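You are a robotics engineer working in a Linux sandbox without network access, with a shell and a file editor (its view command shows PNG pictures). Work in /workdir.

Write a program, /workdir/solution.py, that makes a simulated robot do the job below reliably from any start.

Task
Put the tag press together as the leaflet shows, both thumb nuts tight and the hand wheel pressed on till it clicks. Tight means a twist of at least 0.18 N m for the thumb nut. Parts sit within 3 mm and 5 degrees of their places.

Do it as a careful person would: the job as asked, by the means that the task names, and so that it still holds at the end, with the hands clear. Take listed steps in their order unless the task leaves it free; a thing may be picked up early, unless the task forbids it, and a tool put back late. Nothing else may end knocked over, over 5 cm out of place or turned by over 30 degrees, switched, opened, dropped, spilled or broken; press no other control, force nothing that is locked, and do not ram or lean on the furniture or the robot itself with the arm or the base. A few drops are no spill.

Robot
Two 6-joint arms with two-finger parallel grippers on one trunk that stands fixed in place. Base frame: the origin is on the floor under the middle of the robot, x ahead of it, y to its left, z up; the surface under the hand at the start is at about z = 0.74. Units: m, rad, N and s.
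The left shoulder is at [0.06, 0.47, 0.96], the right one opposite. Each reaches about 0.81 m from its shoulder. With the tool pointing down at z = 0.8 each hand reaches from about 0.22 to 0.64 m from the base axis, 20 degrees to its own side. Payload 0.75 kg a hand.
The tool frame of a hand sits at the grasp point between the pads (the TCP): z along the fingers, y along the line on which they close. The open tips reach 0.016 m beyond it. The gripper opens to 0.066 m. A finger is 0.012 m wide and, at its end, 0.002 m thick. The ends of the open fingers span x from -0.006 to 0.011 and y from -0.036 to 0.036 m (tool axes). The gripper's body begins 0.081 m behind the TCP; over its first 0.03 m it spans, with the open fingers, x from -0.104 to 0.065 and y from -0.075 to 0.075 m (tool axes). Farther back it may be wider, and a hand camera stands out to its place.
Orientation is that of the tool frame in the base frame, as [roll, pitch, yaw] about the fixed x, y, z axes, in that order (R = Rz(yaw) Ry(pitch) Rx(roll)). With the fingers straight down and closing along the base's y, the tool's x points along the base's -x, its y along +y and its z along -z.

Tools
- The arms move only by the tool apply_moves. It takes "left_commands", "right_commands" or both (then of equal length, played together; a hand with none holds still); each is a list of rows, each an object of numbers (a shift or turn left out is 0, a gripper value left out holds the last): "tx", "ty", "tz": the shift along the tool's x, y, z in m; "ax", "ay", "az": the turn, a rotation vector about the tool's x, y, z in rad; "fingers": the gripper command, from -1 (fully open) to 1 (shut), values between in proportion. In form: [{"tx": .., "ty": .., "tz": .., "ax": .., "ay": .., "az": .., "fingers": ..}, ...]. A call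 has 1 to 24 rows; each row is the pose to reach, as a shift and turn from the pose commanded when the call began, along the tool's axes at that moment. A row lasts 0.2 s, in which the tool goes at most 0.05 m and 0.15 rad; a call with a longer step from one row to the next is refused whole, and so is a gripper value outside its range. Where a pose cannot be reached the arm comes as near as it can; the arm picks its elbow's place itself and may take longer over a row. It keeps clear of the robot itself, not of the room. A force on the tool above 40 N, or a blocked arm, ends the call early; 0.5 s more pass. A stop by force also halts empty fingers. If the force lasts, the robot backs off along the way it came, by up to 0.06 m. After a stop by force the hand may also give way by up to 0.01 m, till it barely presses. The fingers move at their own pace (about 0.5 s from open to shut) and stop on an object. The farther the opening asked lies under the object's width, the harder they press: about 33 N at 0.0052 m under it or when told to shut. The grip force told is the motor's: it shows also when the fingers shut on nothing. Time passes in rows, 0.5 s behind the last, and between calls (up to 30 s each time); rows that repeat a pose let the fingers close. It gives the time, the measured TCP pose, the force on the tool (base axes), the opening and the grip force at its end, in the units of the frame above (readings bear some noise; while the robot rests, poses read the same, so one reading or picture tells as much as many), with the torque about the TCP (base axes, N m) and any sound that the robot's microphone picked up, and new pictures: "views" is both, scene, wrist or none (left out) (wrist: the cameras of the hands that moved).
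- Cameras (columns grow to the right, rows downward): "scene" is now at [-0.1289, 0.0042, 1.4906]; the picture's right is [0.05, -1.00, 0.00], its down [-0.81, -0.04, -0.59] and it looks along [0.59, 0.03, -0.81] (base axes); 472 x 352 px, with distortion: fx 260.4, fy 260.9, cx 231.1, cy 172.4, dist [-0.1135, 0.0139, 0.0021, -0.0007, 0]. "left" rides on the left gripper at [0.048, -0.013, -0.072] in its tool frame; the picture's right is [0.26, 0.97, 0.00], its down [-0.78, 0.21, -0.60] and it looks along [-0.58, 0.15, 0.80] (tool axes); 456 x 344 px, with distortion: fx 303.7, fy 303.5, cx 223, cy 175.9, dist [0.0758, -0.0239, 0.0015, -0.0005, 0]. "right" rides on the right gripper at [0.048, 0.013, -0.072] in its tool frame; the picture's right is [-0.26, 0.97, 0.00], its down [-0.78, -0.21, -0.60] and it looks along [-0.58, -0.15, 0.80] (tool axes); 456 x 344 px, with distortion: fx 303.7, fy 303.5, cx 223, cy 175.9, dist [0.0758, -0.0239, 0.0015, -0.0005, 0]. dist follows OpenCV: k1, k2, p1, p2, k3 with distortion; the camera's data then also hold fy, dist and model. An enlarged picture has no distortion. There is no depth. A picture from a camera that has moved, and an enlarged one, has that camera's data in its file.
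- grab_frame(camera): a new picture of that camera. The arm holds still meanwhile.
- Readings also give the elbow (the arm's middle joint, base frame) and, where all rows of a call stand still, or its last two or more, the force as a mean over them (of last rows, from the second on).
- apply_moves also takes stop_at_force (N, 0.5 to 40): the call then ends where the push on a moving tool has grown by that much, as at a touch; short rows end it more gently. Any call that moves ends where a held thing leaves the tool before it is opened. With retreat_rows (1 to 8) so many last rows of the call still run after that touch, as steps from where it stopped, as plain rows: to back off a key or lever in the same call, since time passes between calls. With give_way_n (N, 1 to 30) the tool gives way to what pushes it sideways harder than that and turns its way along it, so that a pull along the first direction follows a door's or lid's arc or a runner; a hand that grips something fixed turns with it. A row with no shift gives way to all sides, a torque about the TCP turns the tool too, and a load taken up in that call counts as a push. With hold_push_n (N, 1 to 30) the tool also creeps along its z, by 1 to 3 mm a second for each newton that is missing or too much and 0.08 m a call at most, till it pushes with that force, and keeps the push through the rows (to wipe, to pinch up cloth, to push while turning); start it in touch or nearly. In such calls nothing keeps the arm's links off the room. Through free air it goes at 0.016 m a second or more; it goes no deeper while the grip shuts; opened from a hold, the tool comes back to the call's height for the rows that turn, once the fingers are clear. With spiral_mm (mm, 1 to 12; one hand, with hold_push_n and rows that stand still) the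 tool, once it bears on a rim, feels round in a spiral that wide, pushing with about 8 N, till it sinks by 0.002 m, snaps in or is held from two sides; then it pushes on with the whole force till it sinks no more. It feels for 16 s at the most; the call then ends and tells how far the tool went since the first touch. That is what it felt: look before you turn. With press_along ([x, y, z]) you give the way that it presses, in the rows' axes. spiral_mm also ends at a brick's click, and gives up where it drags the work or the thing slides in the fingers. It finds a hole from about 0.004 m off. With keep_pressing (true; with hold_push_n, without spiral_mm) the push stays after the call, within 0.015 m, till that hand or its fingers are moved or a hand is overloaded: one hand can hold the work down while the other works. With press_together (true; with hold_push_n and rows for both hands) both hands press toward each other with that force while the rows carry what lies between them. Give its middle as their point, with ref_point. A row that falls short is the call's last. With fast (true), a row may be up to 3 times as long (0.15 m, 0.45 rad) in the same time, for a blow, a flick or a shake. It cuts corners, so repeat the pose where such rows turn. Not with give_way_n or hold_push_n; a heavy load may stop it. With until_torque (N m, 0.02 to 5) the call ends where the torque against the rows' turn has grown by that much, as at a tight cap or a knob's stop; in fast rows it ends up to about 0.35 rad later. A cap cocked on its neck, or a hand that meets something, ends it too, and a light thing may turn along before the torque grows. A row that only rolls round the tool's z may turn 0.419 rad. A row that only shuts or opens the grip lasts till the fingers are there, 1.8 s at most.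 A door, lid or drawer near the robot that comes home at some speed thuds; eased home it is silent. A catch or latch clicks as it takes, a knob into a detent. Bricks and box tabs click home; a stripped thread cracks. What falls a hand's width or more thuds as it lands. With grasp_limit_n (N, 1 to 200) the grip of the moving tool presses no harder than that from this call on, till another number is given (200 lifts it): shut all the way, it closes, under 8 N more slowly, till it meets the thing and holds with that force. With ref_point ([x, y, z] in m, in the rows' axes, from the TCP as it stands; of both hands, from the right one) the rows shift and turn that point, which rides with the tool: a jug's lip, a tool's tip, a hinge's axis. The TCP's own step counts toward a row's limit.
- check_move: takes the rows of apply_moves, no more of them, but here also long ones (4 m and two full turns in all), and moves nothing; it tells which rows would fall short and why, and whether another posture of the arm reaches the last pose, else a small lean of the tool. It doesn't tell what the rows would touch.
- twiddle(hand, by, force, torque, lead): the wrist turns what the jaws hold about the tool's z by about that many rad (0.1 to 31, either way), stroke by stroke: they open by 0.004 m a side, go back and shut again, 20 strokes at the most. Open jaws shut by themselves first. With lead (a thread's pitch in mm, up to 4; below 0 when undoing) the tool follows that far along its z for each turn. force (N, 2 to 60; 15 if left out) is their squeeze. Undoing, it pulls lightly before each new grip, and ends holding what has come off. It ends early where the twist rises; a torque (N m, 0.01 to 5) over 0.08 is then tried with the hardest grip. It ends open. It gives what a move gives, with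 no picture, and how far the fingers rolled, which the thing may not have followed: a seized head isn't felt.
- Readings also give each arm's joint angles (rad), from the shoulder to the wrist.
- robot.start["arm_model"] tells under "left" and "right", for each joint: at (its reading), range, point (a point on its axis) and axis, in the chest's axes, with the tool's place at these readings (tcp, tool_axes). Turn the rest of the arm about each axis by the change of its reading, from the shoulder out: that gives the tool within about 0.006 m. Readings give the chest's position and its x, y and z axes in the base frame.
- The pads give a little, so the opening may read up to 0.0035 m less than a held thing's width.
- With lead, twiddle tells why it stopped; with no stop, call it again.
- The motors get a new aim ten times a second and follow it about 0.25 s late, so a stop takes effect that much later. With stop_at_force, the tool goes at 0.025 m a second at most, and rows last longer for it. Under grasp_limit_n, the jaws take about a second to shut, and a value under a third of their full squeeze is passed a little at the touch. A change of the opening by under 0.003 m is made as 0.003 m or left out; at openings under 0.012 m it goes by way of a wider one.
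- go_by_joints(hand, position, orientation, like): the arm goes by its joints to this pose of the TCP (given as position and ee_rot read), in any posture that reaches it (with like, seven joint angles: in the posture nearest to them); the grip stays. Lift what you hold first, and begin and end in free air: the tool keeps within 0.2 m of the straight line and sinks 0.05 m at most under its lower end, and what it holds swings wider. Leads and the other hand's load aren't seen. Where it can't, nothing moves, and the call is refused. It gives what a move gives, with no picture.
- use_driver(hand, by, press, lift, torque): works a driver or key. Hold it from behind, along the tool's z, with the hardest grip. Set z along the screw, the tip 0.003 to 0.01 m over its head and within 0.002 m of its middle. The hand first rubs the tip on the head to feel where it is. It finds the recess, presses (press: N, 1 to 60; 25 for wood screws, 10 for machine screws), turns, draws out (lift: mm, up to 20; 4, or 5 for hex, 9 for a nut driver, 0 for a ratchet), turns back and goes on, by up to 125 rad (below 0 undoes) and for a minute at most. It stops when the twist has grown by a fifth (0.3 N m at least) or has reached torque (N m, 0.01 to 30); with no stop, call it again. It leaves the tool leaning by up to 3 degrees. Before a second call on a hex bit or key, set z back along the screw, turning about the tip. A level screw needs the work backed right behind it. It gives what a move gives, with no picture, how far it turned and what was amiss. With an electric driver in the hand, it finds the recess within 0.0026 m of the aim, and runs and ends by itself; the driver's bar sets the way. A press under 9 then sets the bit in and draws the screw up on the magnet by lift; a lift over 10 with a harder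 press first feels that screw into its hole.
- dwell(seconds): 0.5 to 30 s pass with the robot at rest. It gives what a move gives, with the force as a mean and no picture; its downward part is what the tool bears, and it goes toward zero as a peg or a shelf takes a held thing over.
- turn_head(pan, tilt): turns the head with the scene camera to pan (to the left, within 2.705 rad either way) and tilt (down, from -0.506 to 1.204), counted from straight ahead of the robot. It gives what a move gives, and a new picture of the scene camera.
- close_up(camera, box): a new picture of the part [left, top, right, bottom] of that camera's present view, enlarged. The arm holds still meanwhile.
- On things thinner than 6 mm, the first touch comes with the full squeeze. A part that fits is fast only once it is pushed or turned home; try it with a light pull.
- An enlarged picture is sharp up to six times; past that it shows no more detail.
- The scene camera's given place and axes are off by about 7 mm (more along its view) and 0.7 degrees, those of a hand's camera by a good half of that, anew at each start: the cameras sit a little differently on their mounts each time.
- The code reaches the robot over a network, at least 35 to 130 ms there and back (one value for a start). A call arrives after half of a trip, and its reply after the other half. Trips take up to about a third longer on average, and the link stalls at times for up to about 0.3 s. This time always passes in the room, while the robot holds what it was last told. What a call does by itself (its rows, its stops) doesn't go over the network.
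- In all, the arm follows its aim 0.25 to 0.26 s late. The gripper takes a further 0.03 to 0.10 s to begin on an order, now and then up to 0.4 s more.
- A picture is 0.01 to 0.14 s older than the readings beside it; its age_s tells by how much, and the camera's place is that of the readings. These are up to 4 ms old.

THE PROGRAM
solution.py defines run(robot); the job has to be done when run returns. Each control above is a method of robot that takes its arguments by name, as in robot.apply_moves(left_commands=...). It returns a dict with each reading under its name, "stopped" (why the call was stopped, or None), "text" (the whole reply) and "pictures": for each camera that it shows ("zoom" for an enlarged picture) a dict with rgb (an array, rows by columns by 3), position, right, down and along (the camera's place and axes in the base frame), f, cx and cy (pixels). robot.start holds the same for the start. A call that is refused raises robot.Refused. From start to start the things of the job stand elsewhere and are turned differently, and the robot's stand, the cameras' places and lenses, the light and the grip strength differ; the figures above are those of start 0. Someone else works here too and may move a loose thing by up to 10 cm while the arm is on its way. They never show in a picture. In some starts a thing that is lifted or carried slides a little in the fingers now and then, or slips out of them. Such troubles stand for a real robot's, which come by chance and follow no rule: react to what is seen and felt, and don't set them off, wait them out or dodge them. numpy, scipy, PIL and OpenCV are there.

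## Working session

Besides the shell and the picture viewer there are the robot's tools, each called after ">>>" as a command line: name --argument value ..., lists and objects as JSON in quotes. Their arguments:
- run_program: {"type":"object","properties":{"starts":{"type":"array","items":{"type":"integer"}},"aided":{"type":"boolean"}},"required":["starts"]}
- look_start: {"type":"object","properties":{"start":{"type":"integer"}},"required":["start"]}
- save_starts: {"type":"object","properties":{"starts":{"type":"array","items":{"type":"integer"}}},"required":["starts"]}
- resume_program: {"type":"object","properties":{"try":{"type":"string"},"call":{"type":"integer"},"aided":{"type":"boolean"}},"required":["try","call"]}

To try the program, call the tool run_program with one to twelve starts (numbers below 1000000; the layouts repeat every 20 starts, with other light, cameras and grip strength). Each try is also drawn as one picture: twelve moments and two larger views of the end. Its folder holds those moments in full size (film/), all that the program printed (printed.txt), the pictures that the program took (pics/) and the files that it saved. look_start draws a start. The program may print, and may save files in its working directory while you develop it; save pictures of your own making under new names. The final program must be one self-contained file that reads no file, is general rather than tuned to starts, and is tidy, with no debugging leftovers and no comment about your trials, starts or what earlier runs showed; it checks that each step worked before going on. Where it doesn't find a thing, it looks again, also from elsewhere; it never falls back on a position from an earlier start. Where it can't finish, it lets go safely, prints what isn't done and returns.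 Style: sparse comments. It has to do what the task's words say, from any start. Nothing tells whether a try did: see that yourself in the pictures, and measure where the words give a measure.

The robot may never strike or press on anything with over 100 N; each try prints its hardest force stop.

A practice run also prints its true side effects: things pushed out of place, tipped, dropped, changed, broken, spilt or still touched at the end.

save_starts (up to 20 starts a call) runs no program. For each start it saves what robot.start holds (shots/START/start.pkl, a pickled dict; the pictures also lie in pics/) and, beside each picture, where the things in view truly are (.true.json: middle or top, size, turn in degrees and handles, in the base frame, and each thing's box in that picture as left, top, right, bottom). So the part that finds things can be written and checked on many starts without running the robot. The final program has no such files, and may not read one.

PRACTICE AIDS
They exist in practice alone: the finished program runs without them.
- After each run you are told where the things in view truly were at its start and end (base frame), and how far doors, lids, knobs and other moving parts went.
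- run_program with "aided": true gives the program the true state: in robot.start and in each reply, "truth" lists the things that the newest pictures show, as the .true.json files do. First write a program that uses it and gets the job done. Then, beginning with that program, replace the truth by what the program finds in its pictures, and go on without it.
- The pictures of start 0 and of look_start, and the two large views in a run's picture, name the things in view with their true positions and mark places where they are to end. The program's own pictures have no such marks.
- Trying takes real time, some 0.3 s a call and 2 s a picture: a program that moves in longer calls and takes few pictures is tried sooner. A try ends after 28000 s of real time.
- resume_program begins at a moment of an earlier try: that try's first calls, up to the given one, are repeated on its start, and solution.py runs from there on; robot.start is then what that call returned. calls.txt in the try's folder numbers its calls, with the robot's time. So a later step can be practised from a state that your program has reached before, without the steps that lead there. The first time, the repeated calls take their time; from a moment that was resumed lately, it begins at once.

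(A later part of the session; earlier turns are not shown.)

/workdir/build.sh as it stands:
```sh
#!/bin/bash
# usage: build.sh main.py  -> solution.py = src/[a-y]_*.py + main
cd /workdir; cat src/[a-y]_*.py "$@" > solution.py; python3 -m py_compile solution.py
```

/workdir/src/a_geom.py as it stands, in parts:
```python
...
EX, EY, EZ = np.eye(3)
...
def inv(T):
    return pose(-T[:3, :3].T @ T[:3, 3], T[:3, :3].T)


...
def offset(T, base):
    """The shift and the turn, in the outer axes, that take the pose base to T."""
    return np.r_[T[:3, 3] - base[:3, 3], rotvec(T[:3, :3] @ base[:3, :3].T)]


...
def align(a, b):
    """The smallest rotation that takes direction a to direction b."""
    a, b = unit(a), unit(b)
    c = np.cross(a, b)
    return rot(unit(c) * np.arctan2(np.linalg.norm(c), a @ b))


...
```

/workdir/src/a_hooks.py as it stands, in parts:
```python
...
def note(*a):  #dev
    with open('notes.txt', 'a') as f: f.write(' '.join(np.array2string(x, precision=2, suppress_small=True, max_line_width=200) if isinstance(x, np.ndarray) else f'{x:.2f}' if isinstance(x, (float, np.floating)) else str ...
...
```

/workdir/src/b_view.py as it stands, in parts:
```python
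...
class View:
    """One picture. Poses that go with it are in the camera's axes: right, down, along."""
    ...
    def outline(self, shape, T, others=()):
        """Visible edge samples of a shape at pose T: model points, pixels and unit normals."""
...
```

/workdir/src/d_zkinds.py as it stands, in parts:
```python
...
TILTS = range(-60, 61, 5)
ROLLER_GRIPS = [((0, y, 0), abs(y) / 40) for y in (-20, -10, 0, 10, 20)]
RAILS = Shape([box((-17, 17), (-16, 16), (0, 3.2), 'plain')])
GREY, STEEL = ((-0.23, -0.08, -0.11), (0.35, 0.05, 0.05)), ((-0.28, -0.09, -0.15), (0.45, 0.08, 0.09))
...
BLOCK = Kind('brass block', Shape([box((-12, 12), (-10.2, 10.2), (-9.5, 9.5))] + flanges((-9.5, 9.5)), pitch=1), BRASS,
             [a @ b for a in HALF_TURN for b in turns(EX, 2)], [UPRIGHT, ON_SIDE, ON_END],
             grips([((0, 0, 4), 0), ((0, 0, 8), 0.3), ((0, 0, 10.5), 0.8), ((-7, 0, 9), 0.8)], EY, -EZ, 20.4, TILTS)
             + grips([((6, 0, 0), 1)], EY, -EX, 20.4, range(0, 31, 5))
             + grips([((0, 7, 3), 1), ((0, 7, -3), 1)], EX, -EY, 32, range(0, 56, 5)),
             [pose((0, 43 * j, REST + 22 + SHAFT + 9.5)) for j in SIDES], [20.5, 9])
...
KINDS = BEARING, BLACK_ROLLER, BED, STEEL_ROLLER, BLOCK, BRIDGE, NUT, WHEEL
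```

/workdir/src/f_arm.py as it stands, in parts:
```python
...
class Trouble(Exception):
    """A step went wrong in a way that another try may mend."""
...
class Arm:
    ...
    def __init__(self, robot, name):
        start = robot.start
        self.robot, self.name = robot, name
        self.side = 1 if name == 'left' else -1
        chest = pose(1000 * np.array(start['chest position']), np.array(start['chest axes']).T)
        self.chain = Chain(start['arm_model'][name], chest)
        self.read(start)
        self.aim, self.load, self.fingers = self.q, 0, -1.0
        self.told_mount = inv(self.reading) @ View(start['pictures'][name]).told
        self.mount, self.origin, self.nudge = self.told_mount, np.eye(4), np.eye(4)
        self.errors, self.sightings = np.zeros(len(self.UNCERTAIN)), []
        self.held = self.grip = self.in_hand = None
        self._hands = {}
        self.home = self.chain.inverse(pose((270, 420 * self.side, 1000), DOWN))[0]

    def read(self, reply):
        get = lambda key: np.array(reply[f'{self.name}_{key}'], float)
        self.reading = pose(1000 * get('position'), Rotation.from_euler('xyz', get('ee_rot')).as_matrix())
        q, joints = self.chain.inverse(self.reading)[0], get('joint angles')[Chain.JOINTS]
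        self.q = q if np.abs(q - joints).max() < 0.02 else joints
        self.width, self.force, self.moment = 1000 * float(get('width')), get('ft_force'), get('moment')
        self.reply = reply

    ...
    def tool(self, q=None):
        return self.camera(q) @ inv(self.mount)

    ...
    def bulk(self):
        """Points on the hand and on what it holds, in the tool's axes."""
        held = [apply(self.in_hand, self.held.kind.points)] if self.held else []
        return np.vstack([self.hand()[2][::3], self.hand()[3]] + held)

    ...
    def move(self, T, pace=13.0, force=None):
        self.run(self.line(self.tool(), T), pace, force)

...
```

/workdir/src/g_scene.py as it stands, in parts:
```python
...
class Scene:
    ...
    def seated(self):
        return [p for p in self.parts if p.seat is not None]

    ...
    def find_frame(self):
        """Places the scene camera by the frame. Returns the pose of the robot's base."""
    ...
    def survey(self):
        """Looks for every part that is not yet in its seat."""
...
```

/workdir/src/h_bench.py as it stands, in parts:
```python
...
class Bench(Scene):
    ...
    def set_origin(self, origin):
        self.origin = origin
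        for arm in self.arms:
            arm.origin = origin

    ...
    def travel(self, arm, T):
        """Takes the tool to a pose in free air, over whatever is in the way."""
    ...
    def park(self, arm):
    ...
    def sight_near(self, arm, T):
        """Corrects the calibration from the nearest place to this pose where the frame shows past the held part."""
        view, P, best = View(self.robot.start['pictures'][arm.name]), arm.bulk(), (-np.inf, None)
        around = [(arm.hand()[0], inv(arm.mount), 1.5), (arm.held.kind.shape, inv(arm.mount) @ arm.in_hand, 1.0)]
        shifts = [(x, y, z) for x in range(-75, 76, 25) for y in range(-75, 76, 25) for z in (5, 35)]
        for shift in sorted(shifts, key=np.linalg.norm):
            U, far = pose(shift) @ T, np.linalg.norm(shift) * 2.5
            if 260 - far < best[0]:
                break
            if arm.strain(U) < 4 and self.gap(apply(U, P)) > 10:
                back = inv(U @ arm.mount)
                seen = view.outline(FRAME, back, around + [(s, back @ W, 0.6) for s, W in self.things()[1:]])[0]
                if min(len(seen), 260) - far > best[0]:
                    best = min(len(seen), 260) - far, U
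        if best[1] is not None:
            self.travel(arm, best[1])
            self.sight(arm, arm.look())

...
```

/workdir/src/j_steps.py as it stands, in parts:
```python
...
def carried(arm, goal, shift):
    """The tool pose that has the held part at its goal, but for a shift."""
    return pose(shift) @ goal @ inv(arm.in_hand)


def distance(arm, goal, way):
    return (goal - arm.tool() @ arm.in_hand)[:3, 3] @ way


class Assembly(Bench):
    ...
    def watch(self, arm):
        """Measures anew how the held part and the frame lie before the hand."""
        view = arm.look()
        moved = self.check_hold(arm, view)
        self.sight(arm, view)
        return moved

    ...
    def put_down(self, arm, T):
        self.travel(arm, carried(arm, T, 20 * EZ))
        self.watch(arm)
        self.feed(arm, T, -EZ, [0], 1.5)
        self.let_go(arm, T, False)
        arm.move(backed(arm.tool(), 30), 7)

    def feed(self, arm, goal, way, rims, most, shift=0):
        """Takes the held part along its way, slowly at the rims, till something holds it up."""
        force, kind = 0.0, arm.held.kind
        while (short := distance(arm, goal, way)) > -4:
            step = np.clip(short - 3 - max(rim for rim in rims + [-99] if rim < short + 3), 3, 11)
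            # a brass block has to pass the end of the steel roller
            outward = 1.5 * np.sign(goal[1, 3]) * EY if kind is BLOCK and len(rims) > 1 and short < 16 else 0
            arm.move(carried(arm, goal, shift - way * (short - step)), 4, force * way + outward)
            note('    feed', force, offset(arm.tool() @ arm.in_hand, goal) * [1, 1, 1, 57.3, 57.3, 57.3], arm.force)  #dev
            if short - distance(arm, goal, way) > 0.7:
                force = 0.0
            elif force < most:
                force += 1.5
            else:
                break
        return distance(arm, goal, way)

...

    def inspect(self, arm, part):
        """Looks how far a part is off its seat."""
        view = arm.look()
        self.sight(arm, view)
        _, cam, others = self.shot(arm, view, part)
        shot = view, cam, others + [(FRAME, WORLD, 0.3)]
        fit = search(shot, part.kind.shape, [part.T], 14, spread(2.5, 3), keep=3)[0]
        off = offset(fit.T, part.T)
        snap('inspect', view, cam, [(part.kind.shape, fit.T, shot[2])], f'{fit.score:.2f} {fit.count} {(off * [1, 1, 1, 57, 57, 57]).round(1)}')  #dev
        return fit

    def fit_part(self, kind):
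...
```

```bash
cd /workdir; grep -v '^survey\|^travel\|tips\|_hold\|_sight' $(ls -d runs/* | tail -1)/notes.txt | cut -c1-150
```

```text
  [s000_frame] 0.60
  [s001_survey] 
  [s002_survey] 
===== forked bearing 0.00 2.80 6.80
PLAN forked bearing left 2.54 1 seat [ 0. 43. 50.] grip [  13.59    0.     23.72   -0.   -175.     -0.  ] tool [ -87.14   92.15   49.82    6.69 -175.5
calibrated left [ 0.01 -0.38  0.69 -0.81 -0.79  0.27] [-6.74 -4.16 -3.21] [-0.   -0.28 -0.  ] [-1.8   4.36 11.63] [-0.37 -0.07 -0.04  0.16  0.18 -0.07
track 0.49 1333 [ 0.01 -0.03  0.    0.    0.    0.  ]
  locate 0.60 277 other 0.49 257 True
  [s014_locate] 0.58 289 [-1.4 -0.2  0.2 -0.6  0.4 -0.4]
  [s016_locate] 0.71 163 [-0.9  0.5  1.6  0.2 -0.1 -0. ]
GRASP forked bearing miss [-0.59 -0.31  1.    0.12 -0.15 -0.01] after [-0.43 -0.12  1.4  -0.08 -0.38 -0.17] width 19.20 20.40 32.80
    feed 0.00 [-0.97 -0.54 83.02 -0.24 -0.22 -0.17] [ 1.  -1.1  3. ]
    feed 0.00 [-1.   -0.79 82.18 -0.13 -0.1  -0.15] [-1.1  1.6  2.1]
    feed 0.00 [-1.01 -0.69 81.98 -0.13 -0.1  -0.15] [-2.3  1.4  1.5]
    feed 1.50 [-1.12 -0.04 80.79 -0.07 -0.1  -0.1 ] [ 1.3 -1.6  3.2]
    feed 0.00 [-1.03  1.29 79.11  0.16  0.18 -0.02] [-4.6  4.7  0.1]
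    feed 0.00 [-0.6   1.39 78.65  0.16  0.07 -0.02] [-1.9  2.2  2.3]
    feed 1.50 [-0.17  0.73 76.89 -0.01 -0.04 -0.04] [ 1.4 -2.3  1.8]
    feed 0.00 [-0.82  1.47 75.36  0.04  0.07 -0.04] [-3.2  4.8  1. ]
    feed 0.00 [-0.72  1.37 75.36  0.04  0.07 -0.04] [-1.1  0.9  1.9]
    feed 1.50 [-0.7   0.81 73.3  -0.13 -0.04 -0.06] [ 3.2 -3.9  3. ]
    feed 0.00 [-0.8   0.81 73.2  -0.13 -0.04 -0.06] [ 1.7 -2.1  1.5]
    feed 1.50 [-0.8   0.82 72.9  -0.13 -0.04 -0.06] [ 2.5 -2.8  2.9]
    feed 3.00 [-0.62  0.84 62.67 -0.14 -0.15  0.14] [ 3.5 -3.3  4.5]
    feed 0.00 [-0.63  1.02 54.74 -0.09  0.02  0.13] [ 0.5 -2.7  3.2]
    feed 0.00 [-0.74  0.7  45.71  0.02  0.2   0.01] [ 3.4 -2.9  3.7]
    feed 0.00 [-0.9   0.77 37.04 -0.16 -0.08 -0.03] [ 3.7 -3.7  3.3]
    feed 0.00 [-0.94  0.63 27.98  0.01  0.21  0.09] [-1.2  1.8  1.9]
    feed 0.00 [-0.76  0.88 20.04 -0.11 -0.19 -0.06] [0.1 0.  3.1]
    feed 0.00 [-0.87  0.86 12.2   0.11  0.05  0.12] [-4.4  4.9  1.2]
    feed 0.00 [-0.73  0.8   6.39 -0.07 -0.18  0.03] [ 2.1 -2.2  2.6]
    feed 0.00 [-0.73  0.8   6.19 -0.07 -0.18  0.03] [-5.6  5.1  2. ]
    feed 1.50 [-0.78  0.77  6.06 -0.18 -0.06  0.02] [-1.7  0.2  2.6]
    feed 3.00 [-0.89  0.96  5.06 -0.3  -0.06  0.12] [ 1.2 -2.3  2.2]
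    feed 0.00 [-0.85  0.94  5.1  -0.18 -0.18 -0.1 ] [ 1.1 -1.   1.1]
    feed 1.50 [-0.85  0.64  4.5  -0.18 -0.18 -0.1 ] [ 3.3 -3.6  2.8]
    feed 3.00 [-0.95  0.74  4.2  -0.18 -0.18 -0.1 ] [-2.4  2.   4. ]
  held up 4.20 0
    feed 0.00 [-0.11  0.07  6.36 -0.18 -0.12  0.08] [ 0.7 -1.2  3.3]
    feed 0.00 [ 0.09  0.37  5.66 -0.18 -0.12  0.08] [0.7 0.1 3.3]
    feed 1.50 [-0.01  0.25  5.06 -0.18 -0.12 -0.04] [ 1.5 -1.1  2.3]
    feed 3.00 [-0.38  0.82  3.82 -0.18  0.05  0.19] [-0.3  2.2  2.2]
    feed 0.00 [-0.41  0.78  2.97  0.16 -0.12 -0.02] [-4.9  6.6  2. ]
    feed 0.00 [-0.21  0.21  2.97 -0.07 -0.12  0.02] [ 1.5 -1.1  2.5]
    feed 1.50 [-0.18  0.24  0.71 -0.18 -0.23 -0.11] [-0.2  1.2  1.8]
    feed 0.00 [-0.22  0.49  0.68 -0.07 -0.12 -0.1 ] [0.9 0.7 3.4]
    feed 1.50 [-0.12  0.49  0.58 -0.07 -0.12 -0.1 ] [ 4.4 -3.9  5.8]
    feed 3.00 [-0.12  0.49  0.58 -0.07 -0.12 -0.1 ] [ 5.9 -5.   8.1]
  home [-0.15  0.26  0.61 -0.27 -0.21 -0.33]
  [s026_inspect] 0.64 114 [-0.2 -0.   2.3 -0.2  0.  -0.1]
===== forked bearing 0.00 118.70 6.80
PLAN forked bearing left 3.27 1 seat [  0. -43.  50.] grip [  16.01    0.     22.02   -0.   -155.     -0.  ] tool [ -85.72  242.92   48.01  -25.37 -15
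track 0.59 1241 [-0.41  0.36  0.    0.    0.    0.1 ]
  locate 0.75 154 other 0.75 154 True
  [s027_locate] 0.70 154 [-1.9  0.5  0.2  0.2 -0.6  0.3]
  [s028_locate] 0.64 195 [-0.6  0.1  0.1 -0.2 -0.   0. ]
GRASP forked bearing miss [ 1.55  0.31  1.21  0.02  0.56 -0.24] after [ 1.51  0.31  1.3  -0.07  0.56 -0.29] width 19.20 20.40 33.10
    feed 0.00 [ 0.15 -1.51 82.01 -0.36  0.31  0.11] [ 0.5 -0.4  1. ]
    feed 0.00 [ 1.03  0.01 80.8  -0.21  0.03  0.4 ] [ 4.5 -6.4 -0.5]
    feed 0.00 [-0.82 -0.6  80.54 -0.05  0.21  0.13] [ 0.6 -0.1 -1.2]
    feed 1.50 [-2.45 -2.45 79.31 -0.47  0.6   0.06] [-0.4  2.3 -0.6]
    feed 0.00 [-0.7  -2.92 80.16 -0.57  0.09 -0.01] [ 1.  -1.5  0.2]
    feed 1.50 [-1.68 -3.   79.68 -0.68  0.37  0.18] [-0.2 -0.4  0.2]
    feed 3.00 [-4.63 -1.44 76.26 -0.49  1.17  0.35] [-3.2  5.4  0.1]
    feed 0.00 [-0.97 -1.52 76.1  -0.37  0.32  0.38] [-5.6  8.7  2.7]
    feed 1.50 [-0.64 -1.52 76.14 -0.37  0.21  0.37] [-7.   9.4  3.7]
    feed 3.00 [-0.54 -1.62 76.13 -0.37  0.21  0.37] [ 0.8 -3.9  9.6]
  held up 76.13 0
    feed 0.00 [ 1.74 -1.74 82.53 -0.38 -0.22  0.13] [ 4.3 -7.   0. ]
    feed 0.00 [ 1.5  -1.41 82.   -0.39 -0.11  0.25] [  6.9 -10.    0.6]
    feed 1.50 [-0.72 -1.11 80.48 -0.29  0.29  0.42] [ 3.5 -3.5 -0.2]
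    feed 0.00 [-0.14 -1.55 79.96 -0.29  0.01  0.3 ] [  7.3 -10.1   0.5]
    feed 1.50 [-1.45 -2.23 78.76 -0.5   0.35  0.21] [ 3.7 -5.7 -0.1]
    feed 0.00 [-0.91 -2.62 79.01 -0.55  0.18 -0.05] [ 2.9 -5.9  0.8]
    feed 1.50 [-2.31 -1.72 76.23 -0.45  0.47  0.11] [  7.3 -14.2   3.4]
    feed 0.00 [ 0.28 -0.01 73.73 -0.19  0.14  0.11] [-2.2  3.4  1. ]
    feed 0.00 [-0.23 -0.47 70.01 -0.04  0.2   0.4 ] [-4.6  9.9  0.7]
    feed 0.00 [ 0.03 -0.5  63.2   0.02  0.21  0.01] [0.9 0.6 4.9]
    feed 0.00 [ 0.28 -0.5  54.7  -0.09  0.22 -0.06] [ 1.2 -0.2  4. ]
    feed 0.00 [ 0.09 -0.47 46.51  0.11  0.17  0.43] [0.5 0.1 5. ]
    feed 0.00 [ 0.18 -0.42 37.54  0.26  0.07  0.25] [0.  1.  6.5]
    feed 0.00 [ 0.23 -0.64 29.02  0.36  0.14  0.23] [-0.9  0.1  6.1]
    feed 0.00 [ 0.19 -0.4  21.63  0.15  0.1   0.11] [0.  0.  4.4]
    feed 0.00 [ 0.06 -0.51 13.03  0.25  0.11  0.15] [-1.4  3.2  4.8]
    feed 0.00 [ 0.21 -0.5   5.63  0.04  0.12 -0.08] [-0.3 -0.2  4. ]
    feed 0.00 [ 0.21 -0.47  5.33  0.04  0.12  0.03] [ 0.4 -0.5  4.4]
    feed 1.50 [-0.47  0.18  0.59 -0.07  0.3   0.26] [-2.8  5.8  3.4]
    feed 0.00 [-0.3   0.01  0.15  0.09  0.07  0.22] [-6.8 11.1  5.8]
    feed 1.50 [-0.08 -0.31  0.46 -0.02  0.01  0.28] [-2.3  3.7  6.5]
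    feed 3.00 [-0.1  -0.36  0.35 -0.23  0.07  0.35] [-1.   2.2  9.6]
  home [ 0.17 -0.13  0.44 -0.15  0.06  0.39]
  [s037_inspect] 0.66 93 [-0.1 -0.2  0.6 -0.1 -0.1  0.2]
===== black roller 0.00 192.40 6.80
PLAN black roller left 4.32 1 seat [ 0.  0. 39.] grip [   0.      2.9     8.    127.28 -127.28    0.  ] tool [ -34.26  178.18   20.76  126.63 -127.38 
track 0.61 1201 [-0.35  0.04  0.    0.    0.    0.16]
  locate 0.65 216 other 0.66 216 True
  [s038_locate] 0.62 217 [-2.4  0.1  1.2  0.6  0.   0.3]
  [s039_locate] 0.74 133 [-0.2 -0.5 -0.1 -0.1 -0.   0. ]
GRASP black roller miss [ 1.59 -1.   -0.48  0.3   0.33  0.31] after [ 0.88 -1.   -0.18  0.19  0.45  0.03] width 27.00 28 33.80
    feed 0.00 [ 2.07 -1.15 70.11 -0.48 -0.44  0.32] [ 1.8 -1.3  2. ]
    feed 0.00 [ 1.37 -0.81 68.09 -0.25 -0.33  0.37] [1.1 0.2 1.4]
    feed 0.00 [ 1.23 -0.69 64.98 -0.19 -0.15  0.25] [-0.5  0.3  1. ]
    feed 0.00 [ 1.23 -0.79 64.78 -0.19 -0.15  0.25] [0.  1.4 1.7]
    feed 1.50 [-0.3  -1.92 62.18 -0.37 -0.15  0.01] [ 1.8 -0.4  2.9]
    feed 0.00 [ 0.08 -1.27 53.88 -0.2  -0.14  0.23] [-1.   0.6  2.3]
    feed 0.00 [-0.25 -1.52 51.22 -0.49 -0.3  -0.01] [ 1.5 -3.7  1.7]
    feed 0.00 [-0.37 -0.13 47.57 -0.03  0.1   0.1 ] [-9.  10.7  0.2]
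    feed 0.00 [ 1.24 -1.53 47.23 -0.49 -0.41 -0.13] [ 0.4 -2.5  3.3]
    feed 1.50 [-0.6  -0.76 43.48 -0.32  0.11  0.09] [0.  0.1 1.4]
    feed 0.00 [ 1.12 -1.3  41.93 -0.38 -0.4  -0.08] [-1.5  2.5  1.5]
    feed 0.00 [ 1.51 -1.52 40.84 -0.5  -0.4  -0.2 ] [-1.3  1.1  1.9]
    feed 0.00 [-0.11  0.31 36.87  0.02  0.17  0.26] [-7.3 10.   0.4]
    feed 0.00 [ 1.02 -1.79 34.64 -0.45 -0.4   0.24] [-4.5  3.3  9.5]
    feed 0.00 [ 1.22 -1.9  34.45 -0.45 -0.51  0.24] [-4.2  1.4 13.3]
    feed 1.50 [ 0.32  0.09 21.31 -0.23  0.14  0.22] [ 1.1 -2.4  1.6]
    feed 0.00 [ 0.53 -0.48 11.13 -0.01 -0.14  0.32] [-1.9  2.2  0.5]
    feed 0.00 [ 0.72 -1.55 10.17 -0.35 -0.36  0.2 ] [ 1.2 -1.5  3. ]
    feed 0.00 [ 0.6   0.14  6.42  0.16 -0.07  0.14] [-4.1  4.7  0.6]
    feed 0.00 [0.17 0.87 3.61 0.28 0.16 0.14] [-4.9  5.2  1.6]
    feed 0.00 [ 0.67 -0.91  2.45 -0.24 -0.07  0.19] [-2.   0.   3.3]
    feed 0.00 [ 0.77 -1.11  0.55 -0.3  -0.06  0.3 ] [ 1.  -1.9  2.2]
    feed 0.00 [ 0.77 -0.7  -0.24 -0.13 -0.23  0.13] [-4.1  4.7  3.3]
    feed 0.00 [ 0.77 -0.7  -0.34 -0.13 -0.23  0.13] [-3.3  3.6  4.6]
    feed 1.50 [ 0.86 -1.03 -0.92 -0.24 -0.34  0.01] [-1.8  1.1  5.4]
    feed 3.00 [ 0.85 -0.9  -1.05 -0.18 -0.06  0.02] [-3.1  3.2  8.5]
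  home [ 0.82 -0.44 -1.02 -0.52 -0.07 -0.15]
  [s046_inspect] 0.78 95 [-0.   0.3 -1.3 -0.8 -0.  -0.2]
===== bed plate 0.00 258.10 6.80
PLAN bed plate left 4.59 1 seat [ 0.  0. 57.] grip [-49.25   0.    13.37 179.32   0.    15.69] tool [  90.1   230.94   26.91  121.79 -122.36   10.76]
track 0.61 1169 [-0.1  -0.05  0.    0.    0.    0.16]
  locate 0.83 133 other 0.83 133 True
  [s047_locate] 0.75 133 [-0.7  0.6 -0.3 -0.1 -0.1  0.4]
  [s048_locate] 0.78 86 [-0.1 -0.4 -0.  -0.3  0.1  0. ]
GRASP bed plate miss [ 0.69 -0.27 -0.19 -0.02  0.16 -0.22] after [ 1.1  -1.27 -0.12  0.24  0.27 -0.11] width 57.00 58 33.30
    feed 0.00 [ 1.16 -5.54 55.86 -0.64 -0.55 -0.45] [ 1.2 -1.6  3.2]
    feed 0.00 [ 0.6  -3.61 53.96 -0.36 -0.32 -0.4 ] [ 5.  -7.1 -0.8]
    feed 0.00 [ 0.48 -3.48 53.86 -0.3  -0.2  -0.39] [ 2.7 -2.6 -0.9]
    feed 1.50 [-1.21 -3.26 53.24 -0.31  0.25 -0.15] [-2.6  3.  -2.2]
    feed 3.00 [-2.38 -4.32 53.13 -0.76  0.48 -0.1 ] [ 2.7 -5.   0.3]
  held up 53.13 0
    feed 0.00 [ 0.38 -4.55 54.76 -0.45 -0.28 -0.11] [ 4.1 -6.  -0.8]
    feed 1.50 [-0.8  -4.87 54.04 -0.68  0.06  0.03] [ 1.4 -1.9 -0.7]
    feed 0.00 [-0.5  -4.97 54.14 -0.68  0.07 -0.09] [ 0.3 -0.6 -2. ]
    feed 1.50 [-0.41 -4.56 52.75 -0.68  0.07 -0.09] [ 5.4 -6.8 -0.2]
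    feed 0.00 [ 0.03 -3.82 52.46 -0.57 -0.16 -0.19] [-0.5 -0.1 -1.6]
    feed 1.50 [-0.4  -3.51 51.36 -0.57 -0.04 -0.08] [ 5.3 -7.3  0.2]
    feed 0.00 [ 0.15 -3.63 51.27 -0.57 -0.27 -0.09] [ 5.4 -7.1  0.1]
    feed 1.50 [-1.23 -3.45 49.46 -0.69  0.07  0.01] [ 5.1 -7.2 -0.7]
    feed 0.00 [-0.94 -1.98 45.17 -0.18  0.08 -0.08] [-4.   5.6  0.5]
    feed 0.00 [-1.06 -1.62 43.46  0.05  0.2  -0.09] [-6.3  7.4  0.9]
    feed 0.00 [ 1.09 -4.96 34.93 -0.46 -0.2  -0.38] [ 0.8 -1.5  2.9]
    feed 0.00 [ 1.15 -5.08 27.93 -0.35 -0.08 -0.48] [ 1.4 -3.3  1.9]
    feed 0.00 [ 1.47 -3.59 26.15 -0.24 -0.19 -0.18] [  7.  -10.2  -1. ]
    feed 0.00 [ 1.49 -3.42 26.15 -0.3  -0.31 -0.08] [ 2.6 -3.  -0.2]
    feed 1.50 [-0.95 -3.52 22.94 -0.65  0.26  0.21] [ 6.4 -9.3 -0.8]
    feed 0.00 [-0.41 -4.02 23.19 -0.65  0.09  0.09] [ 1.8 -2.7 -0.9]
    feed 1.50 [-1.25 -2.6  22.84 -0.36  0.27  0.14] [-2.9  4.6  0.2]
    feed 3.00 [-1.71 -4.24 22.03 -0.88  0.49  0.23] [ 3.6 -5.7  1.2]
    feed 0.00 [ 0.34 -2.3  22.76 -0.3  -0.19 -0.09] [-2.4  3.3 -1.4]
    feed 1.50 [-1.25 -2.06 22.15 -0.25  0.27  0.16] [-6.1  7.6 -0.6]
    feed 3.00 [-2.52 -3.02 21.39 -0.6   0.55  0.28] [-3.8  5.2  1. ]
    feed 0.00 [-0.15 -1.83 17.3   0.03  0.22 -0.03] [-5.1  6.4  0. ]
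    feed 0.00 [ 1.49 -4.07  7.42 -0.36 -0.12 -0.12] [-0.4  0.1  1.5]
    feed 0.00 [ 1.4  -3.32  5.78 -0.25 -0.17 -0.11] [  6.  -10.   -2.6]
    feed 0.00 [ 1.72 -3.22  5.79 -0.37 -0.29  0.04] [ 4.3 -6.3 -1.5]
    feed 1.50 [ 0.13 -3.44  5.33 -0.6   0.11  0.18] [ 0.4 -2.6 -1. ]
    feed 3.00 [-0.63 -3.94  4.02 -0.77  0.34  0.21] [ 4.8 -6.9  0.3]
    feed 0.00 [ 1.61 -3.21  4.99 -0.48 -0.29 -0.04] [ 3.5 -5.4 -0.8]
    feed 1.50 [ 0.33 -3.44  4.43 -0.6   0.11  0.18] [ 1.3 -1.8 -1.9]
    feed 3.00 [-0.32 -3.89  3.78 -0.89  0.28  0.3 ] [ 5.4 -6.3  1.2]
  held up 3.78 0
    feed 0.00 [ 2.07 -4.15  6.62 -0.41 -0.23 -0.21] [ 5.2 -6.2 -1.9]
    feed 1.50 [ 0.48 -3.82  5.36 -0.53  0.17 -0.05] [ 4.3 -5.1 -2.2]
    feed 0.00 [ 0.9  -3.48  5.57 -0.42  0.05 -0.03] [ 1.  -1.8 -0.6]
    feed 1.50 [ 1.01 -3.54  5.62 -0.54 -0.01  0.17] [ 4.  -5.1 -0.3]
    feed 3.00 [-0.58 -3.93  4.06 -0.71  0.39  0.32] [ 3.9 -5.8 -0.1]
    feed 0.00 [ 1.67 -3.72  4.74 -0.7  -0.35  0.13] [ 5.8 -8.8 -1.7]
    feed 1.50 [-0.23 -1.83  3.88 -0.32  0.17  0.33] [ 0.  -0.5 -1.3]
    feed 0.00 [-0.03 -2.    3.97 -0.25  0.17 -0.  ] [-5.6  7.4 -1.1]
    feed 1.50 [ 0.28 -2.41  4.57 -0.25  0.17  0.11] [-1.9  2.6  0.1]
    feed 3.00 [-0.89 -3.08  4.11 -0.49  0.45  0.31] [-0.4  1.3  0.7]
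  held up 4.11 1
    feed 0.00 [ 2.6  -3.42  6.98 -0.3  -0.4  -0.08] [ 6.3 -7.8 -1.2]
    feed 1.50 [-0.97 -3.26  3.37 -0.66  0.28  0.16] [ 3.3 -4.4 -1.1]
    feed 0.00 [ 0.84 -3.14  4.14 -0.54 -0.23  0.05] [ 0.4 -0.1 -1.2]
    feed 1.50 [-0.31 -3.47  3.68 -0.66  0.05  0.26] [-0.3 -0.7 -1.5]
    feed 3.00 [-1.38 -2.96  3.36 -0.55  0.39  0.35] [-2.4  1.5  0.1]
  held up 3.36 2
    feed 0.00 [ 0.4  -3.72  7.25 -0.13  0.17 -0.26] [-2.5  3.  -1.9]
    feed 1.50 [ 0.39 -4.19  7.35 -0.42  0.17  0.09] [ 2.3  0.  -0.4]
    feed 3.00 [-0.15 -4.32  7.   -0.66  0.33  0.34] [ 1.9 -0.8 -0.6]
  held up 7.00 3
    feed 0.00 [ 2.24 -4.46  7.2  -0.54 -0.18 -0.24] [ 5.9 -8.6 -2.1]
    feed 1.50 [ 1.19 -2.48  4.86 -0.38 -0.01  0.02] [ 3.6 -5.1 -2.2]
    feed 0.00 [ 1.39 -2.03  4.86 -0.27 -0.01 -0.07] [ 2.2 -4.4 -2.1]
    feed 1.50 [ 1.2  -1.54  4.46 -0.16 -0.01  0.12] [-1.1  1.3 -1. ]
    feed 3.00 [ 0.23 -2.35  4.3  -0.62  0.27  0.33] [ 1.4 -1.   0.8]
  held up 4.30 4
    feed 0.00 [ 0.77 -4.26  6.5  -0.27 -0.29 -0.19] [ 2.3 -4.5 -1.2]
    feed 1.50 [-0.91 -4.35  5.84 -0.44  0.1   0.07] [-0.1 -0.4 -0.8]
    feed 3.00 [-1.58 -4.33  5.08 -0.68  0.38  0.27] [ 3.5 -5.   0.1]
    feed 0.00 [ 0.94 -4.46  6.1  -0.67 -0.19  0.03] [ 1.9 -4.  -1.3]
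    feed 1.50 [-0.35 -4.23  5.04 -0.67  0.21  0.26] [ 0.1  0.6 -0.9]
    feed 0.00 [ 0.4  -4.15  5.65 -0.67 -0.02  0.14] [ 2.8 -4.3 -1.2]
    feed 1.50 [-0.25 -4.28  4.94 -0.79  0.21  0.24] [ 0.7 -0.8 -1.2]
    feed 0.00 [ 1.15 -3.4   5.96 -0.38 -0.24  0.02] [-2.   2.2 -0.5]
    feed 1.50 [-0.27 -3.26  5.34 -0.5   0.33  0.3 ] [-3.4  3.8 -0.1]
    feed 3.00 [-1.7  -4.42  5.18 -0.68  0.5   0.39] [ 4.1 -2.4  0.5]
  held up 5.18 5
    feed 0.00 [ 2.42 -4.39  9.83 -0.26  0.1   0.  ] [-1.9  1.3 -1.2]
    feed 1.50 [ 2.42 -4.29  9.93 -0.26  0.1   0.  ] [-0.7  0.8 -1.6]
    feed 3.00 [ 2.08 -4.38  9.57 -0.5   0.27  0.31] [ 2.3 -1.5  0.7]
  held up 9.57 6
    feed 0.00 [ 0.62 -3.77  9.78 -0.43 -0.2  -0.13] [ 1.  -0.9 -0.6]
    feed 0.00 [ 0.62 -3.67  9.78 -0.43 -0.2  -0.13] [ 0.4 -0.9 -1.5]
    feed 1.50 [ 0.61 -3.81  9.48 -0.54 -0.2  -0.15] [ 3.9 -5.9  0.1]
    feed 3.00 [-2.99 -3.73  7.06 -0.85  0.7   0.45] [ 0.3 -0.9 -0.6]
    feed 0.00 [ 0.18 -3.25  8.09 -0.54 -0.09  0.02] [ 0.7 -3.  -0.9]
    feed 1.50 [-0.02 -3.5   7.89 -0.66 -0.09 -0.  ] [ 4.1 -6.4 -1.1]
    feed 3.00 [-2.23 -2.87  6.52 -0.67  0.42  0.24] [-0.6 -0.5 -0.7]
    feed 0.00 [-0.33 -2.06  7.64 -0.32 -0.03  0.06] [-6.3  8.  -1.7]
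    feed 1.50 [-0.78 -2.07  7.43 -0.38  0.2   0.06] [-5.1  7.7 -0.1]
    feed 3.00 [-2.56 -1.83  7.06 -0.33  0.6   0.31] [-2.3  2.   0.4]
  held up 7.06 7
    feed 0.00 [ 1.68 -4.67 11.47 -0.26 -0.32  0.08] [ 2.9 -1.9  1.2]
    feed 1.50 [ 0.99 -4.31  9.97 -0.55  0.02  0.32] [ 4.3 -4.   0. ]
    feed 0.00 [ 1.02 -4.32 10.07 -0.43 -0.09  0.28] [ 2.  -1.4 -0.3]
    feed 1.50 [ 1.14 -4.43 10.07 -0.43 -0.21  0.16] [ 2.3 -1.7  0.6]
    feed 3.00 [-1.41 -4.34  9.05 -0.56  0.47  0.5 ] [-2.2  4.4  0.5]
    feed 0.00 [ 0.19 -4.32  9.46 -0.32  0.02  0.02] [-0.8  1.8 -1.4]
    feed 1.50 [ 0.19 -4.32  9.46 -0.32  0.02  0.02] [ 2.6 -1.6 -0.6]
    feed 3.00 [-0.54 -4.51  9.21 -0.44  0.19  0.29] [ 1.8 -0.6  1. ]
  held up 9.21 8
    feed 0.00 [ 1.88 -3.64  7.98 -0.53 -0.08 -0.43] [ 6.1 -9.8 -2.1]
    feed 0.00 [ 2.1  -3.84  7.89 -0.65 -0.2  -0.4 ] [ 7.  -8.7 -1.4]
    feed 1.50 [ 0.41 -1.46  5.54 -0.38  0.2   0.17] [ 1.  -2.7 -1.9]
    feed 0.00 [ 1.77 -1.33  3.9  -0.15 -0.08 -0.08] [-3.6  3.2  0.8]
    feed 0.00 [ 1.26 -0.7   1.25  0.14 -0.02 -0.15] [-5.8  7.5  1.3]
    feed 0.00 [ 2.27 -1.32  0.8  -0.03 -0.07 -0.12] [-4.3  5.1  1.5]
    feed 1.50 [ 2.75 -1.57  0.46 -0.43 -0.02  0.15] [-2.3  4.2  4.2]
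    feed 3.00 [ 2.77 -0.65 -0.35 -0.44  0.32  0.39] [-0.8  2.6  6.2]
    feed 0.00 [ 3.17 -0.86  0.26 -0.26 -0.13  0.12] [-5.5  8.5  3.6]
    feed 1.50 [ 3.19 -1.02  0.31 -0.15 -0.19  0.02] [-3.   7.   4.3]
    feed 3.00 [ 2.55 -0.91 -0.84 -0.15 -0.02  0.14] [-3.   6.6  4.9]
    feed 0.00 [ 2.65 -1.01 -0.84 -0.15 -0.02  0.14] [-1.4  2.1  4. ]
    feed 1.50 [ 2.75 -1.01 -0.84 -0.15 -0.02  0.14] [ 2.4 -1.2  6.9]
    feed 3.00 [ 2.77 -1.06 -0.74 -0.26 -0.13  0.12] [ 1.3 -0.6  7. ]
  home [ 2.86 -1.14 -0.73 -0.75 -0.04 -0.  ]
  [s058_inspect] 0.87 90 [ 3.  -0.5 -1.9 -0.2  1.1  0. ]
===== steel roller 0.00 404.60 6.80
PLAN steel roller left 3.48 1 seat [ 0.  0. 75.] grip [   0.      4.25    7.37  122.05 -122.05   10.68] tool [  25.43  179.08   20.97  122.35 -122.11 
track 0.59 958 [ 0.1  -0.48  0.    0.    0.    0.15]
  locate 0.41 222 other 0.40 222 True
  [s059_locate] 0.37 218 [-1.5  0.8 -0.1 -0.4  0.   0.1]
  [s060_locate] 0.39 136 [-0.2 -0.4  0.2  0.2  0.  -0.1]
GRASP steel roller miss [-1.51  1.75  1.18 -0.68 -0.34 -0.12] after [-2.15 -0.05  0.86 -0.42 -0.16 -0.29] width 34.80 28 32.90
  [s061_end] 
```

```bash
cd /workdir
cat >> src/a_hooks.py <<'E'
import io, base64, zlib  #dev
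SAVED = None  #dev
class Counting:  #dev
    def __init__(s, r): s.r, s.n, s.start, s.Refused, s.t = r, 0, r.start, r.Refused, 0  #dev
    def __getattr__(s, k):  #dev
        def f(**kw):  #dev
            s.n += 1; out = getattr(s.r, k)(**kw); s.t = out.get('t', s.t); return out  #dev
        return f  #dev
def _names():  #dev
    N = {k: v for k, v in globals().items() if isinstance(v, (type, Kind, Shape))}  #dev
    for i, k in enumerate(KINDS):  #dev
        N[f'stand{i}'] = k.stand or k  #dev
        N.update({f'grip{i}_{j}': g for j, g in enumerate(k.grips)})  #dev
    return N  #dev
def checkpoint(job):  #dev
    ids = {id(v): k for k, v in _names().items()}; ids[id(job.robot)] = 'robot'  #dev
    class P(pickle.Pickler):  #dev
        def persistent_id(s, o): return ids.get(id(o))  #dev
        def reducer_override(s, o):  #dev
            if type(o) is View: return _rebuild, (View, {k: v for k, v in vars(o).items() if k not in ('rgb', 'tone', '_maps')})  #dev
            if type(o) is Arm: return _rebuild, (Arm, {**vars(o), '_hands': {}, 'reply': {}})  #dev
            return NotImplemented  #dev
    ids[id(_rebuild)] = '_rebuild'  #dev
    with open(f'ckpt_{job.robot.n}.pkl', 'wb') as f: P(f).dump((job, job.robot.n))  #dev
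    note('CHECKPOINT', job.robot.n, 't', job.robot.t, 'cpu', time.process_time())  #dev
def _rebuild(c, d):  #dev
    o = c.__new__(c); o.__dict__.update(d); return o  #dev
def restore(robot, data):  #dev
    N = {**_names(), 'robot': robot, '_rebuild': _rebuild}  #dev
    class U(pickle.Unpickler):  #dev
        def persistent_load(s, k): return N[k]  #dev
    job, robot.n = U(io.BytesIO(data)).load()  #dev
    return job  #dev
E
cat > resume.sh <<'E'
#!/bin/bash
# resume.sh RUN N main.py
cd /workdir; d=$(ls -d runs/$1* | head -1)
python3 -c "
import base64,zlib;print('SAVED = zlib.decompress(base64.b64decode(%r))  #dev'%base64.b64encode(zlib.compress(open('$d/ckpt_$2.pkl','rb').read())))" > tmp/saved.py
./build.sh tmp/saved.py $3; echo $d
E
chmod +x resume.sh
python3 - <<'E'
p='src/j_steps.py'; s=open(p).read()
old=s[s.index("    def feed(self"):s.index("    def inspect(self")]
new='''    def feed(self, arm, goal, way, rims, shift=0):
        """Takes the held part along its way, past one rim after the other. Returns how far short it was held up."""
        kind = arm.held.kind
        for rim in rims + [0]:
            # a brass block has to pass the end of the steel roller
            aside = 1.5 * np.sign(goal[1, 3]) * EY if kind is BLOCK and rims and rim < 15 else 0 * way
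            for mark in (rim + 4.5, rim - 4.5):
                while (short := distance(arm, goal, way)) > mark + 2.7:
                    step = mark if short < mark + 16 else short - 12
                    for force in (None, 3 * way + aside):
                        arm.move(carried(arm, goal, shift + aside * 0.5 - way * step), 4, force)
                        note('    feed', step, force is not None, offset(arm.tool() @ arm.in_hand, goal) * [1, 1, 1, 57.3, 57.3, 57.3], arm.force)  #dev
                        if distance(arm, goal, way) < step + 2.7 + (step > mark):
                            break
                    else:
                        return distance(arm, goal, way)
        return distance(arm, goal, way)

    def insert(self, arm, goal):
        """Brings the held part to its seat; where it is held up, it is lifted and aimed anew."""
        kind = arm.held.kind
        way, across = kind.way, align(-EZ, kind.way)[:, :2]
        self.sight_near(arm, carried(arm, goal, -way * (kind.rims[0] + 20)))
        self.travel(arm, carried(arm, goal, -way * (kind.rims[0] + 20)))
        arm.move(carried(arm, goal, -way * (kind.rims[0] + 12)), 4)
        self.watch(arm)
        misses, nearest, shift = 0, np.inf, 0
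        while (short := self.feed(arm, goal, way, kind.rims, shift)) > 1.7:
            misses, nearest = (0, short) if short < nearest - 3 else (misses + 1, nearest)
            if misses > 12:
                raise Trouble(f'the {kind.name} does not go in')
            note('  held up', short, misses)  #dev
            shift = across @ (0.6 * np.sqrt(misses) * np.array([np.cos(2.4 * misses), np.sin(2.4 * misses)]))
            arm.move(carried(arm, goal, shift - way * (short + 11)), 4, 0 * way)
            if misses % 3 == 0:
                self.watch(arm)
        self.watch(arm)
        note('  home', offset(arm.tool() @ arm.in_hand, goal) * [1, 1, 1, 57.3, 57.3, 57.3])  #dev

'''
s=s.replace(old,new)
s=s.replace("self.feed(arm, T, -EZ, [0], 1.5)","self.feed(arm, T, -EZ, [])")
open(p,'w').write(s)
p='src/d_zkinds.py'; s=open(p).read()
s=s.replace("ROLLER_GRIPS = [((0, y, 0), abs(y) / 40)","ROLLER_GRIPS = [((0, y, 2.5), abs(y) / 40)").replace("(0, 3.2), 'plain'","(0, 4), 'plain'")
open(p,'w').write(s)
p='src/h_bench.py'; s=open(p).read()
s=s.replace("view, P, best = View(self.robot.start['pictures'][arm.name]), arm.bulk(), (-np.inf, None)","P, best = arm.bulk(), (-np.inf, None)").replace("seen = view.outline(","seen = arm.lens.outline(")
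open(p,'w').write(s)
p='src/f_arm.py'; s=open(p).read()
s=s.replace("        self.told_mount = inv(self.reading) @ View(start['pictures'][name]).told\n","        self.lens = View(start['pictures'][name])\n        self.told_mount = inv(self.reading) @ self.lens.told\n")
open(p,'w').write(s)
E
cat > exp/m1.py <<'E'


def run(robot):
    robot = Counting(robot)
    if SAVED:
        job = restore(robot, SAVED)
    else:
        job = Assembly(robot)
        for arm in job.arms:
            job.park(arm)
        job.set_origin(job.find_frame())
        job.survey()
    try:
        for kind in KINDS[:6]:
            for _ in range(6):
                if sum(p.kind is kind for p in job.seated()) < len(kind.seats):
                    checkpoint(job)
                    note('=====', kind.name)
                    job.fit_part(kind)
    except Trouble as e:
        print(e)
    checkpoint(job)
E
./build.sh exp/m1.py
cat > brief.sh <<'E'
#!/bin/bash
# brief.sh run-prefix [extra regex]
for d in /workdir/runs/$1*; do echo "## $d"; grep -E "=====|held up|home|GRASP|CHECK|TROUBLE|stopped|inspect${2:+|$2}" $d/notes.txt | cut -c1-${W:-170}; done
E
chmod +x brief.sh
```

```text
(no output)
```

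>>> run_program --starts '[4,1]'

```text
start 4: the program ran to its end; ended at 342 s after 229 calls; force stops 0; side effects: tp bed is still touched; tp bed does not stay where it was left; picture: runs/016_start4/film.png
truly, at the start (base frame, m): forked bearing middle [0.349, 0.288, 0.772], turned 71.0 degrees; brass pressure block middle [0.522, -0.224, 0.755], turned -96.0 degrees; forked bearing middle [0.349, 0.131, 0.772], turned 94.0 degrees; brass pressure block middle [0.399, -0.225, 0.755], turned 161.0 degrees; black roller middle [0.415, 0.215, 0.76], turned 0.0 degrees; steel roller middle [0.475, 0.204, 0.76], turned 1.0 degrees; press bed plate middle [0.54, 0.222, 0.76], turned 0.0 degrees; press bridge middle [0.538, -0.12, 0.76], turned -90.0 degrees; thumb nut middle [0.464, -0.16, 0.754], turned -47.0 degrees; thumb nut middle [0.385, -0.132, 0.754], turned -127.0 degrees; hand wheel middle [0.315, 0.033, 0.76], turned 44.0 degrees; tag press frame middle [0.45, 0.04, 0.807], turned -90.0 degrees; tag press board middle [0.44, 0.04, 0.748], turned -90.0 degrees; tag press leaflet middle [0.727, 0.013, 0.873], turned -93.0 degrees
truly, at the end (base frame, m): forked bearing middle [0.45, -0.003, 0.796], turned -90.0 degrees; brass pressure block middle [0.522, -0.224, 0.755], turned -96.0 degrees; forked bearing middle [0.45, 0.083, 0.796], turned -90.0 degrees; brass pressure block middle [0.399, -0.225, 0.755], turned 161.0 degrees; black roller middle [0.45, 0.041, 0.785], turned 0.0 degrees; steel roller middle [0.475, 0.205, 0.76], turned 2.0 degrees; press bed plate middle [0.446, 0.036, 0.815], turned 90.0 degrees; press bridge middle [0.538, -0.12, 0.76], turned -90.0 degrees; thumb nut middle [0.464, -0.16, 0.754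], turned -47.0 degrees; thumb nut middle [0.385, -0.132, 0.754], turned -127.0 degrees; hand wheel middle [0.315, 0.033, 0.76], turned 44.0 degrees; tag press frame middle [0.45, 0.04, 0.807], turned -90.0 degrees; tag press board middle [0.44, 0.04, 0.748], turned -90.0 degrees; tag press leaflet middle [0.727, 0.013, 0.873], turned -93.0 degrees
the bed plate does not go in

start 1: the program ran to its end; ended at 603 s after 390 calls; force stops 0; side effects: none; picture: runs/016_start1/film.png
truly, at the start (base frame, m): forked bearing middle [0.366, 0.05, 0.772], turned 28.0 degrees; brass pressure block middle [0.474, -0.292, 0.755], turned 138.0 degrees; forked bearing middle [0.344, 0.156, 0.772], turned 52.0 degrees; brass pressure block middle [0.384, -0.317, 0.755], turned -168.0 degrees; black roller middle [0.415, 0.115, 0.76], turned 0.0 degrees; steel roller middle [0.475, 0.105, 0.76], turned 1.0 degrees; press bed plate middle [0.54, 0.122, 0.76], turned 0.0 degrees; press bridge middle [0.538, -0.22, 0.76], turned -90.0 degrees; thumb nut middle [0.317, -0.298, 0.754], turned 127.0 degrees; thumb nut middle [0.325, -0.232, 0.754], turned 172.0 degrees; hand wheel middle [0.317, -0.108, 0.76], turned -110.0 degrees; tag press frame middle [0.45, -0.06, 0.807], turned -90.0 degrees; tag press board middle [0.44, -0.06, 0.748], turned -90.0 degrees; tea towel middle [0.643, 0.377, 0.762], its own corners [[0.779, 0.391, 0.741], [0.659, 0.439, 0.741], [0.516, 0.293, 0.741], [0.623, 0.431, 0.77]], 20% lying open; tag press leaflet middle [0.702, -0.048, 0.873], turned -90.0 degrees
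truly, at the end (base frame, m): forked bearing middle [0.451, -0.103, 0.796], turned -90.0 degrees; brass pressure block middle [0.451, -0.016, 0.835], turned -90.0 degrees; forked bearing middle [0.451, -0.016, 0.796], turned -90.0 degrees; brass pressure block middle [0.451, -0.102, 0.835], turned -90.0 degrees; black roller middle [0.451, -0.06, 0.785], turned -180.0 degrees; steel roller middle [0.451, -0.07, 0.821], turned 0.0 degrees; press bed plate middle [0.456, -0.059, 0.803], turned 90.0 degrees; press bridge middle [0.451, -0.059, 0.85], turned -89.0 degrees; thumb nut middle [0.318, -0.298, 0.754], turned 127.0 degrees; thumb nut middle [0.326, -0.232, 0.754], turned 172.0 degrees; hand wheel middle [0.318, -0.108, 0.76], turned -110.0 degrees; tag press frame middle [0.451, -0.059, 0.807], turned -90.0 degrees; tag press board middle [0.441, -0.06, 0.748], turned -90.0 degrees; tag press leaflet middle [0.702, -0.048, 0.873], turned -90.0 degrees; tea towel middle [0.643, 0.377, 0.762], its own corners [[0.779, 0.391, 0.741], [0.659, 0.439, 0.741], [0.516, 0.293, 0.741], [0.623, 0.431, 0.77]], 20% lying open
```

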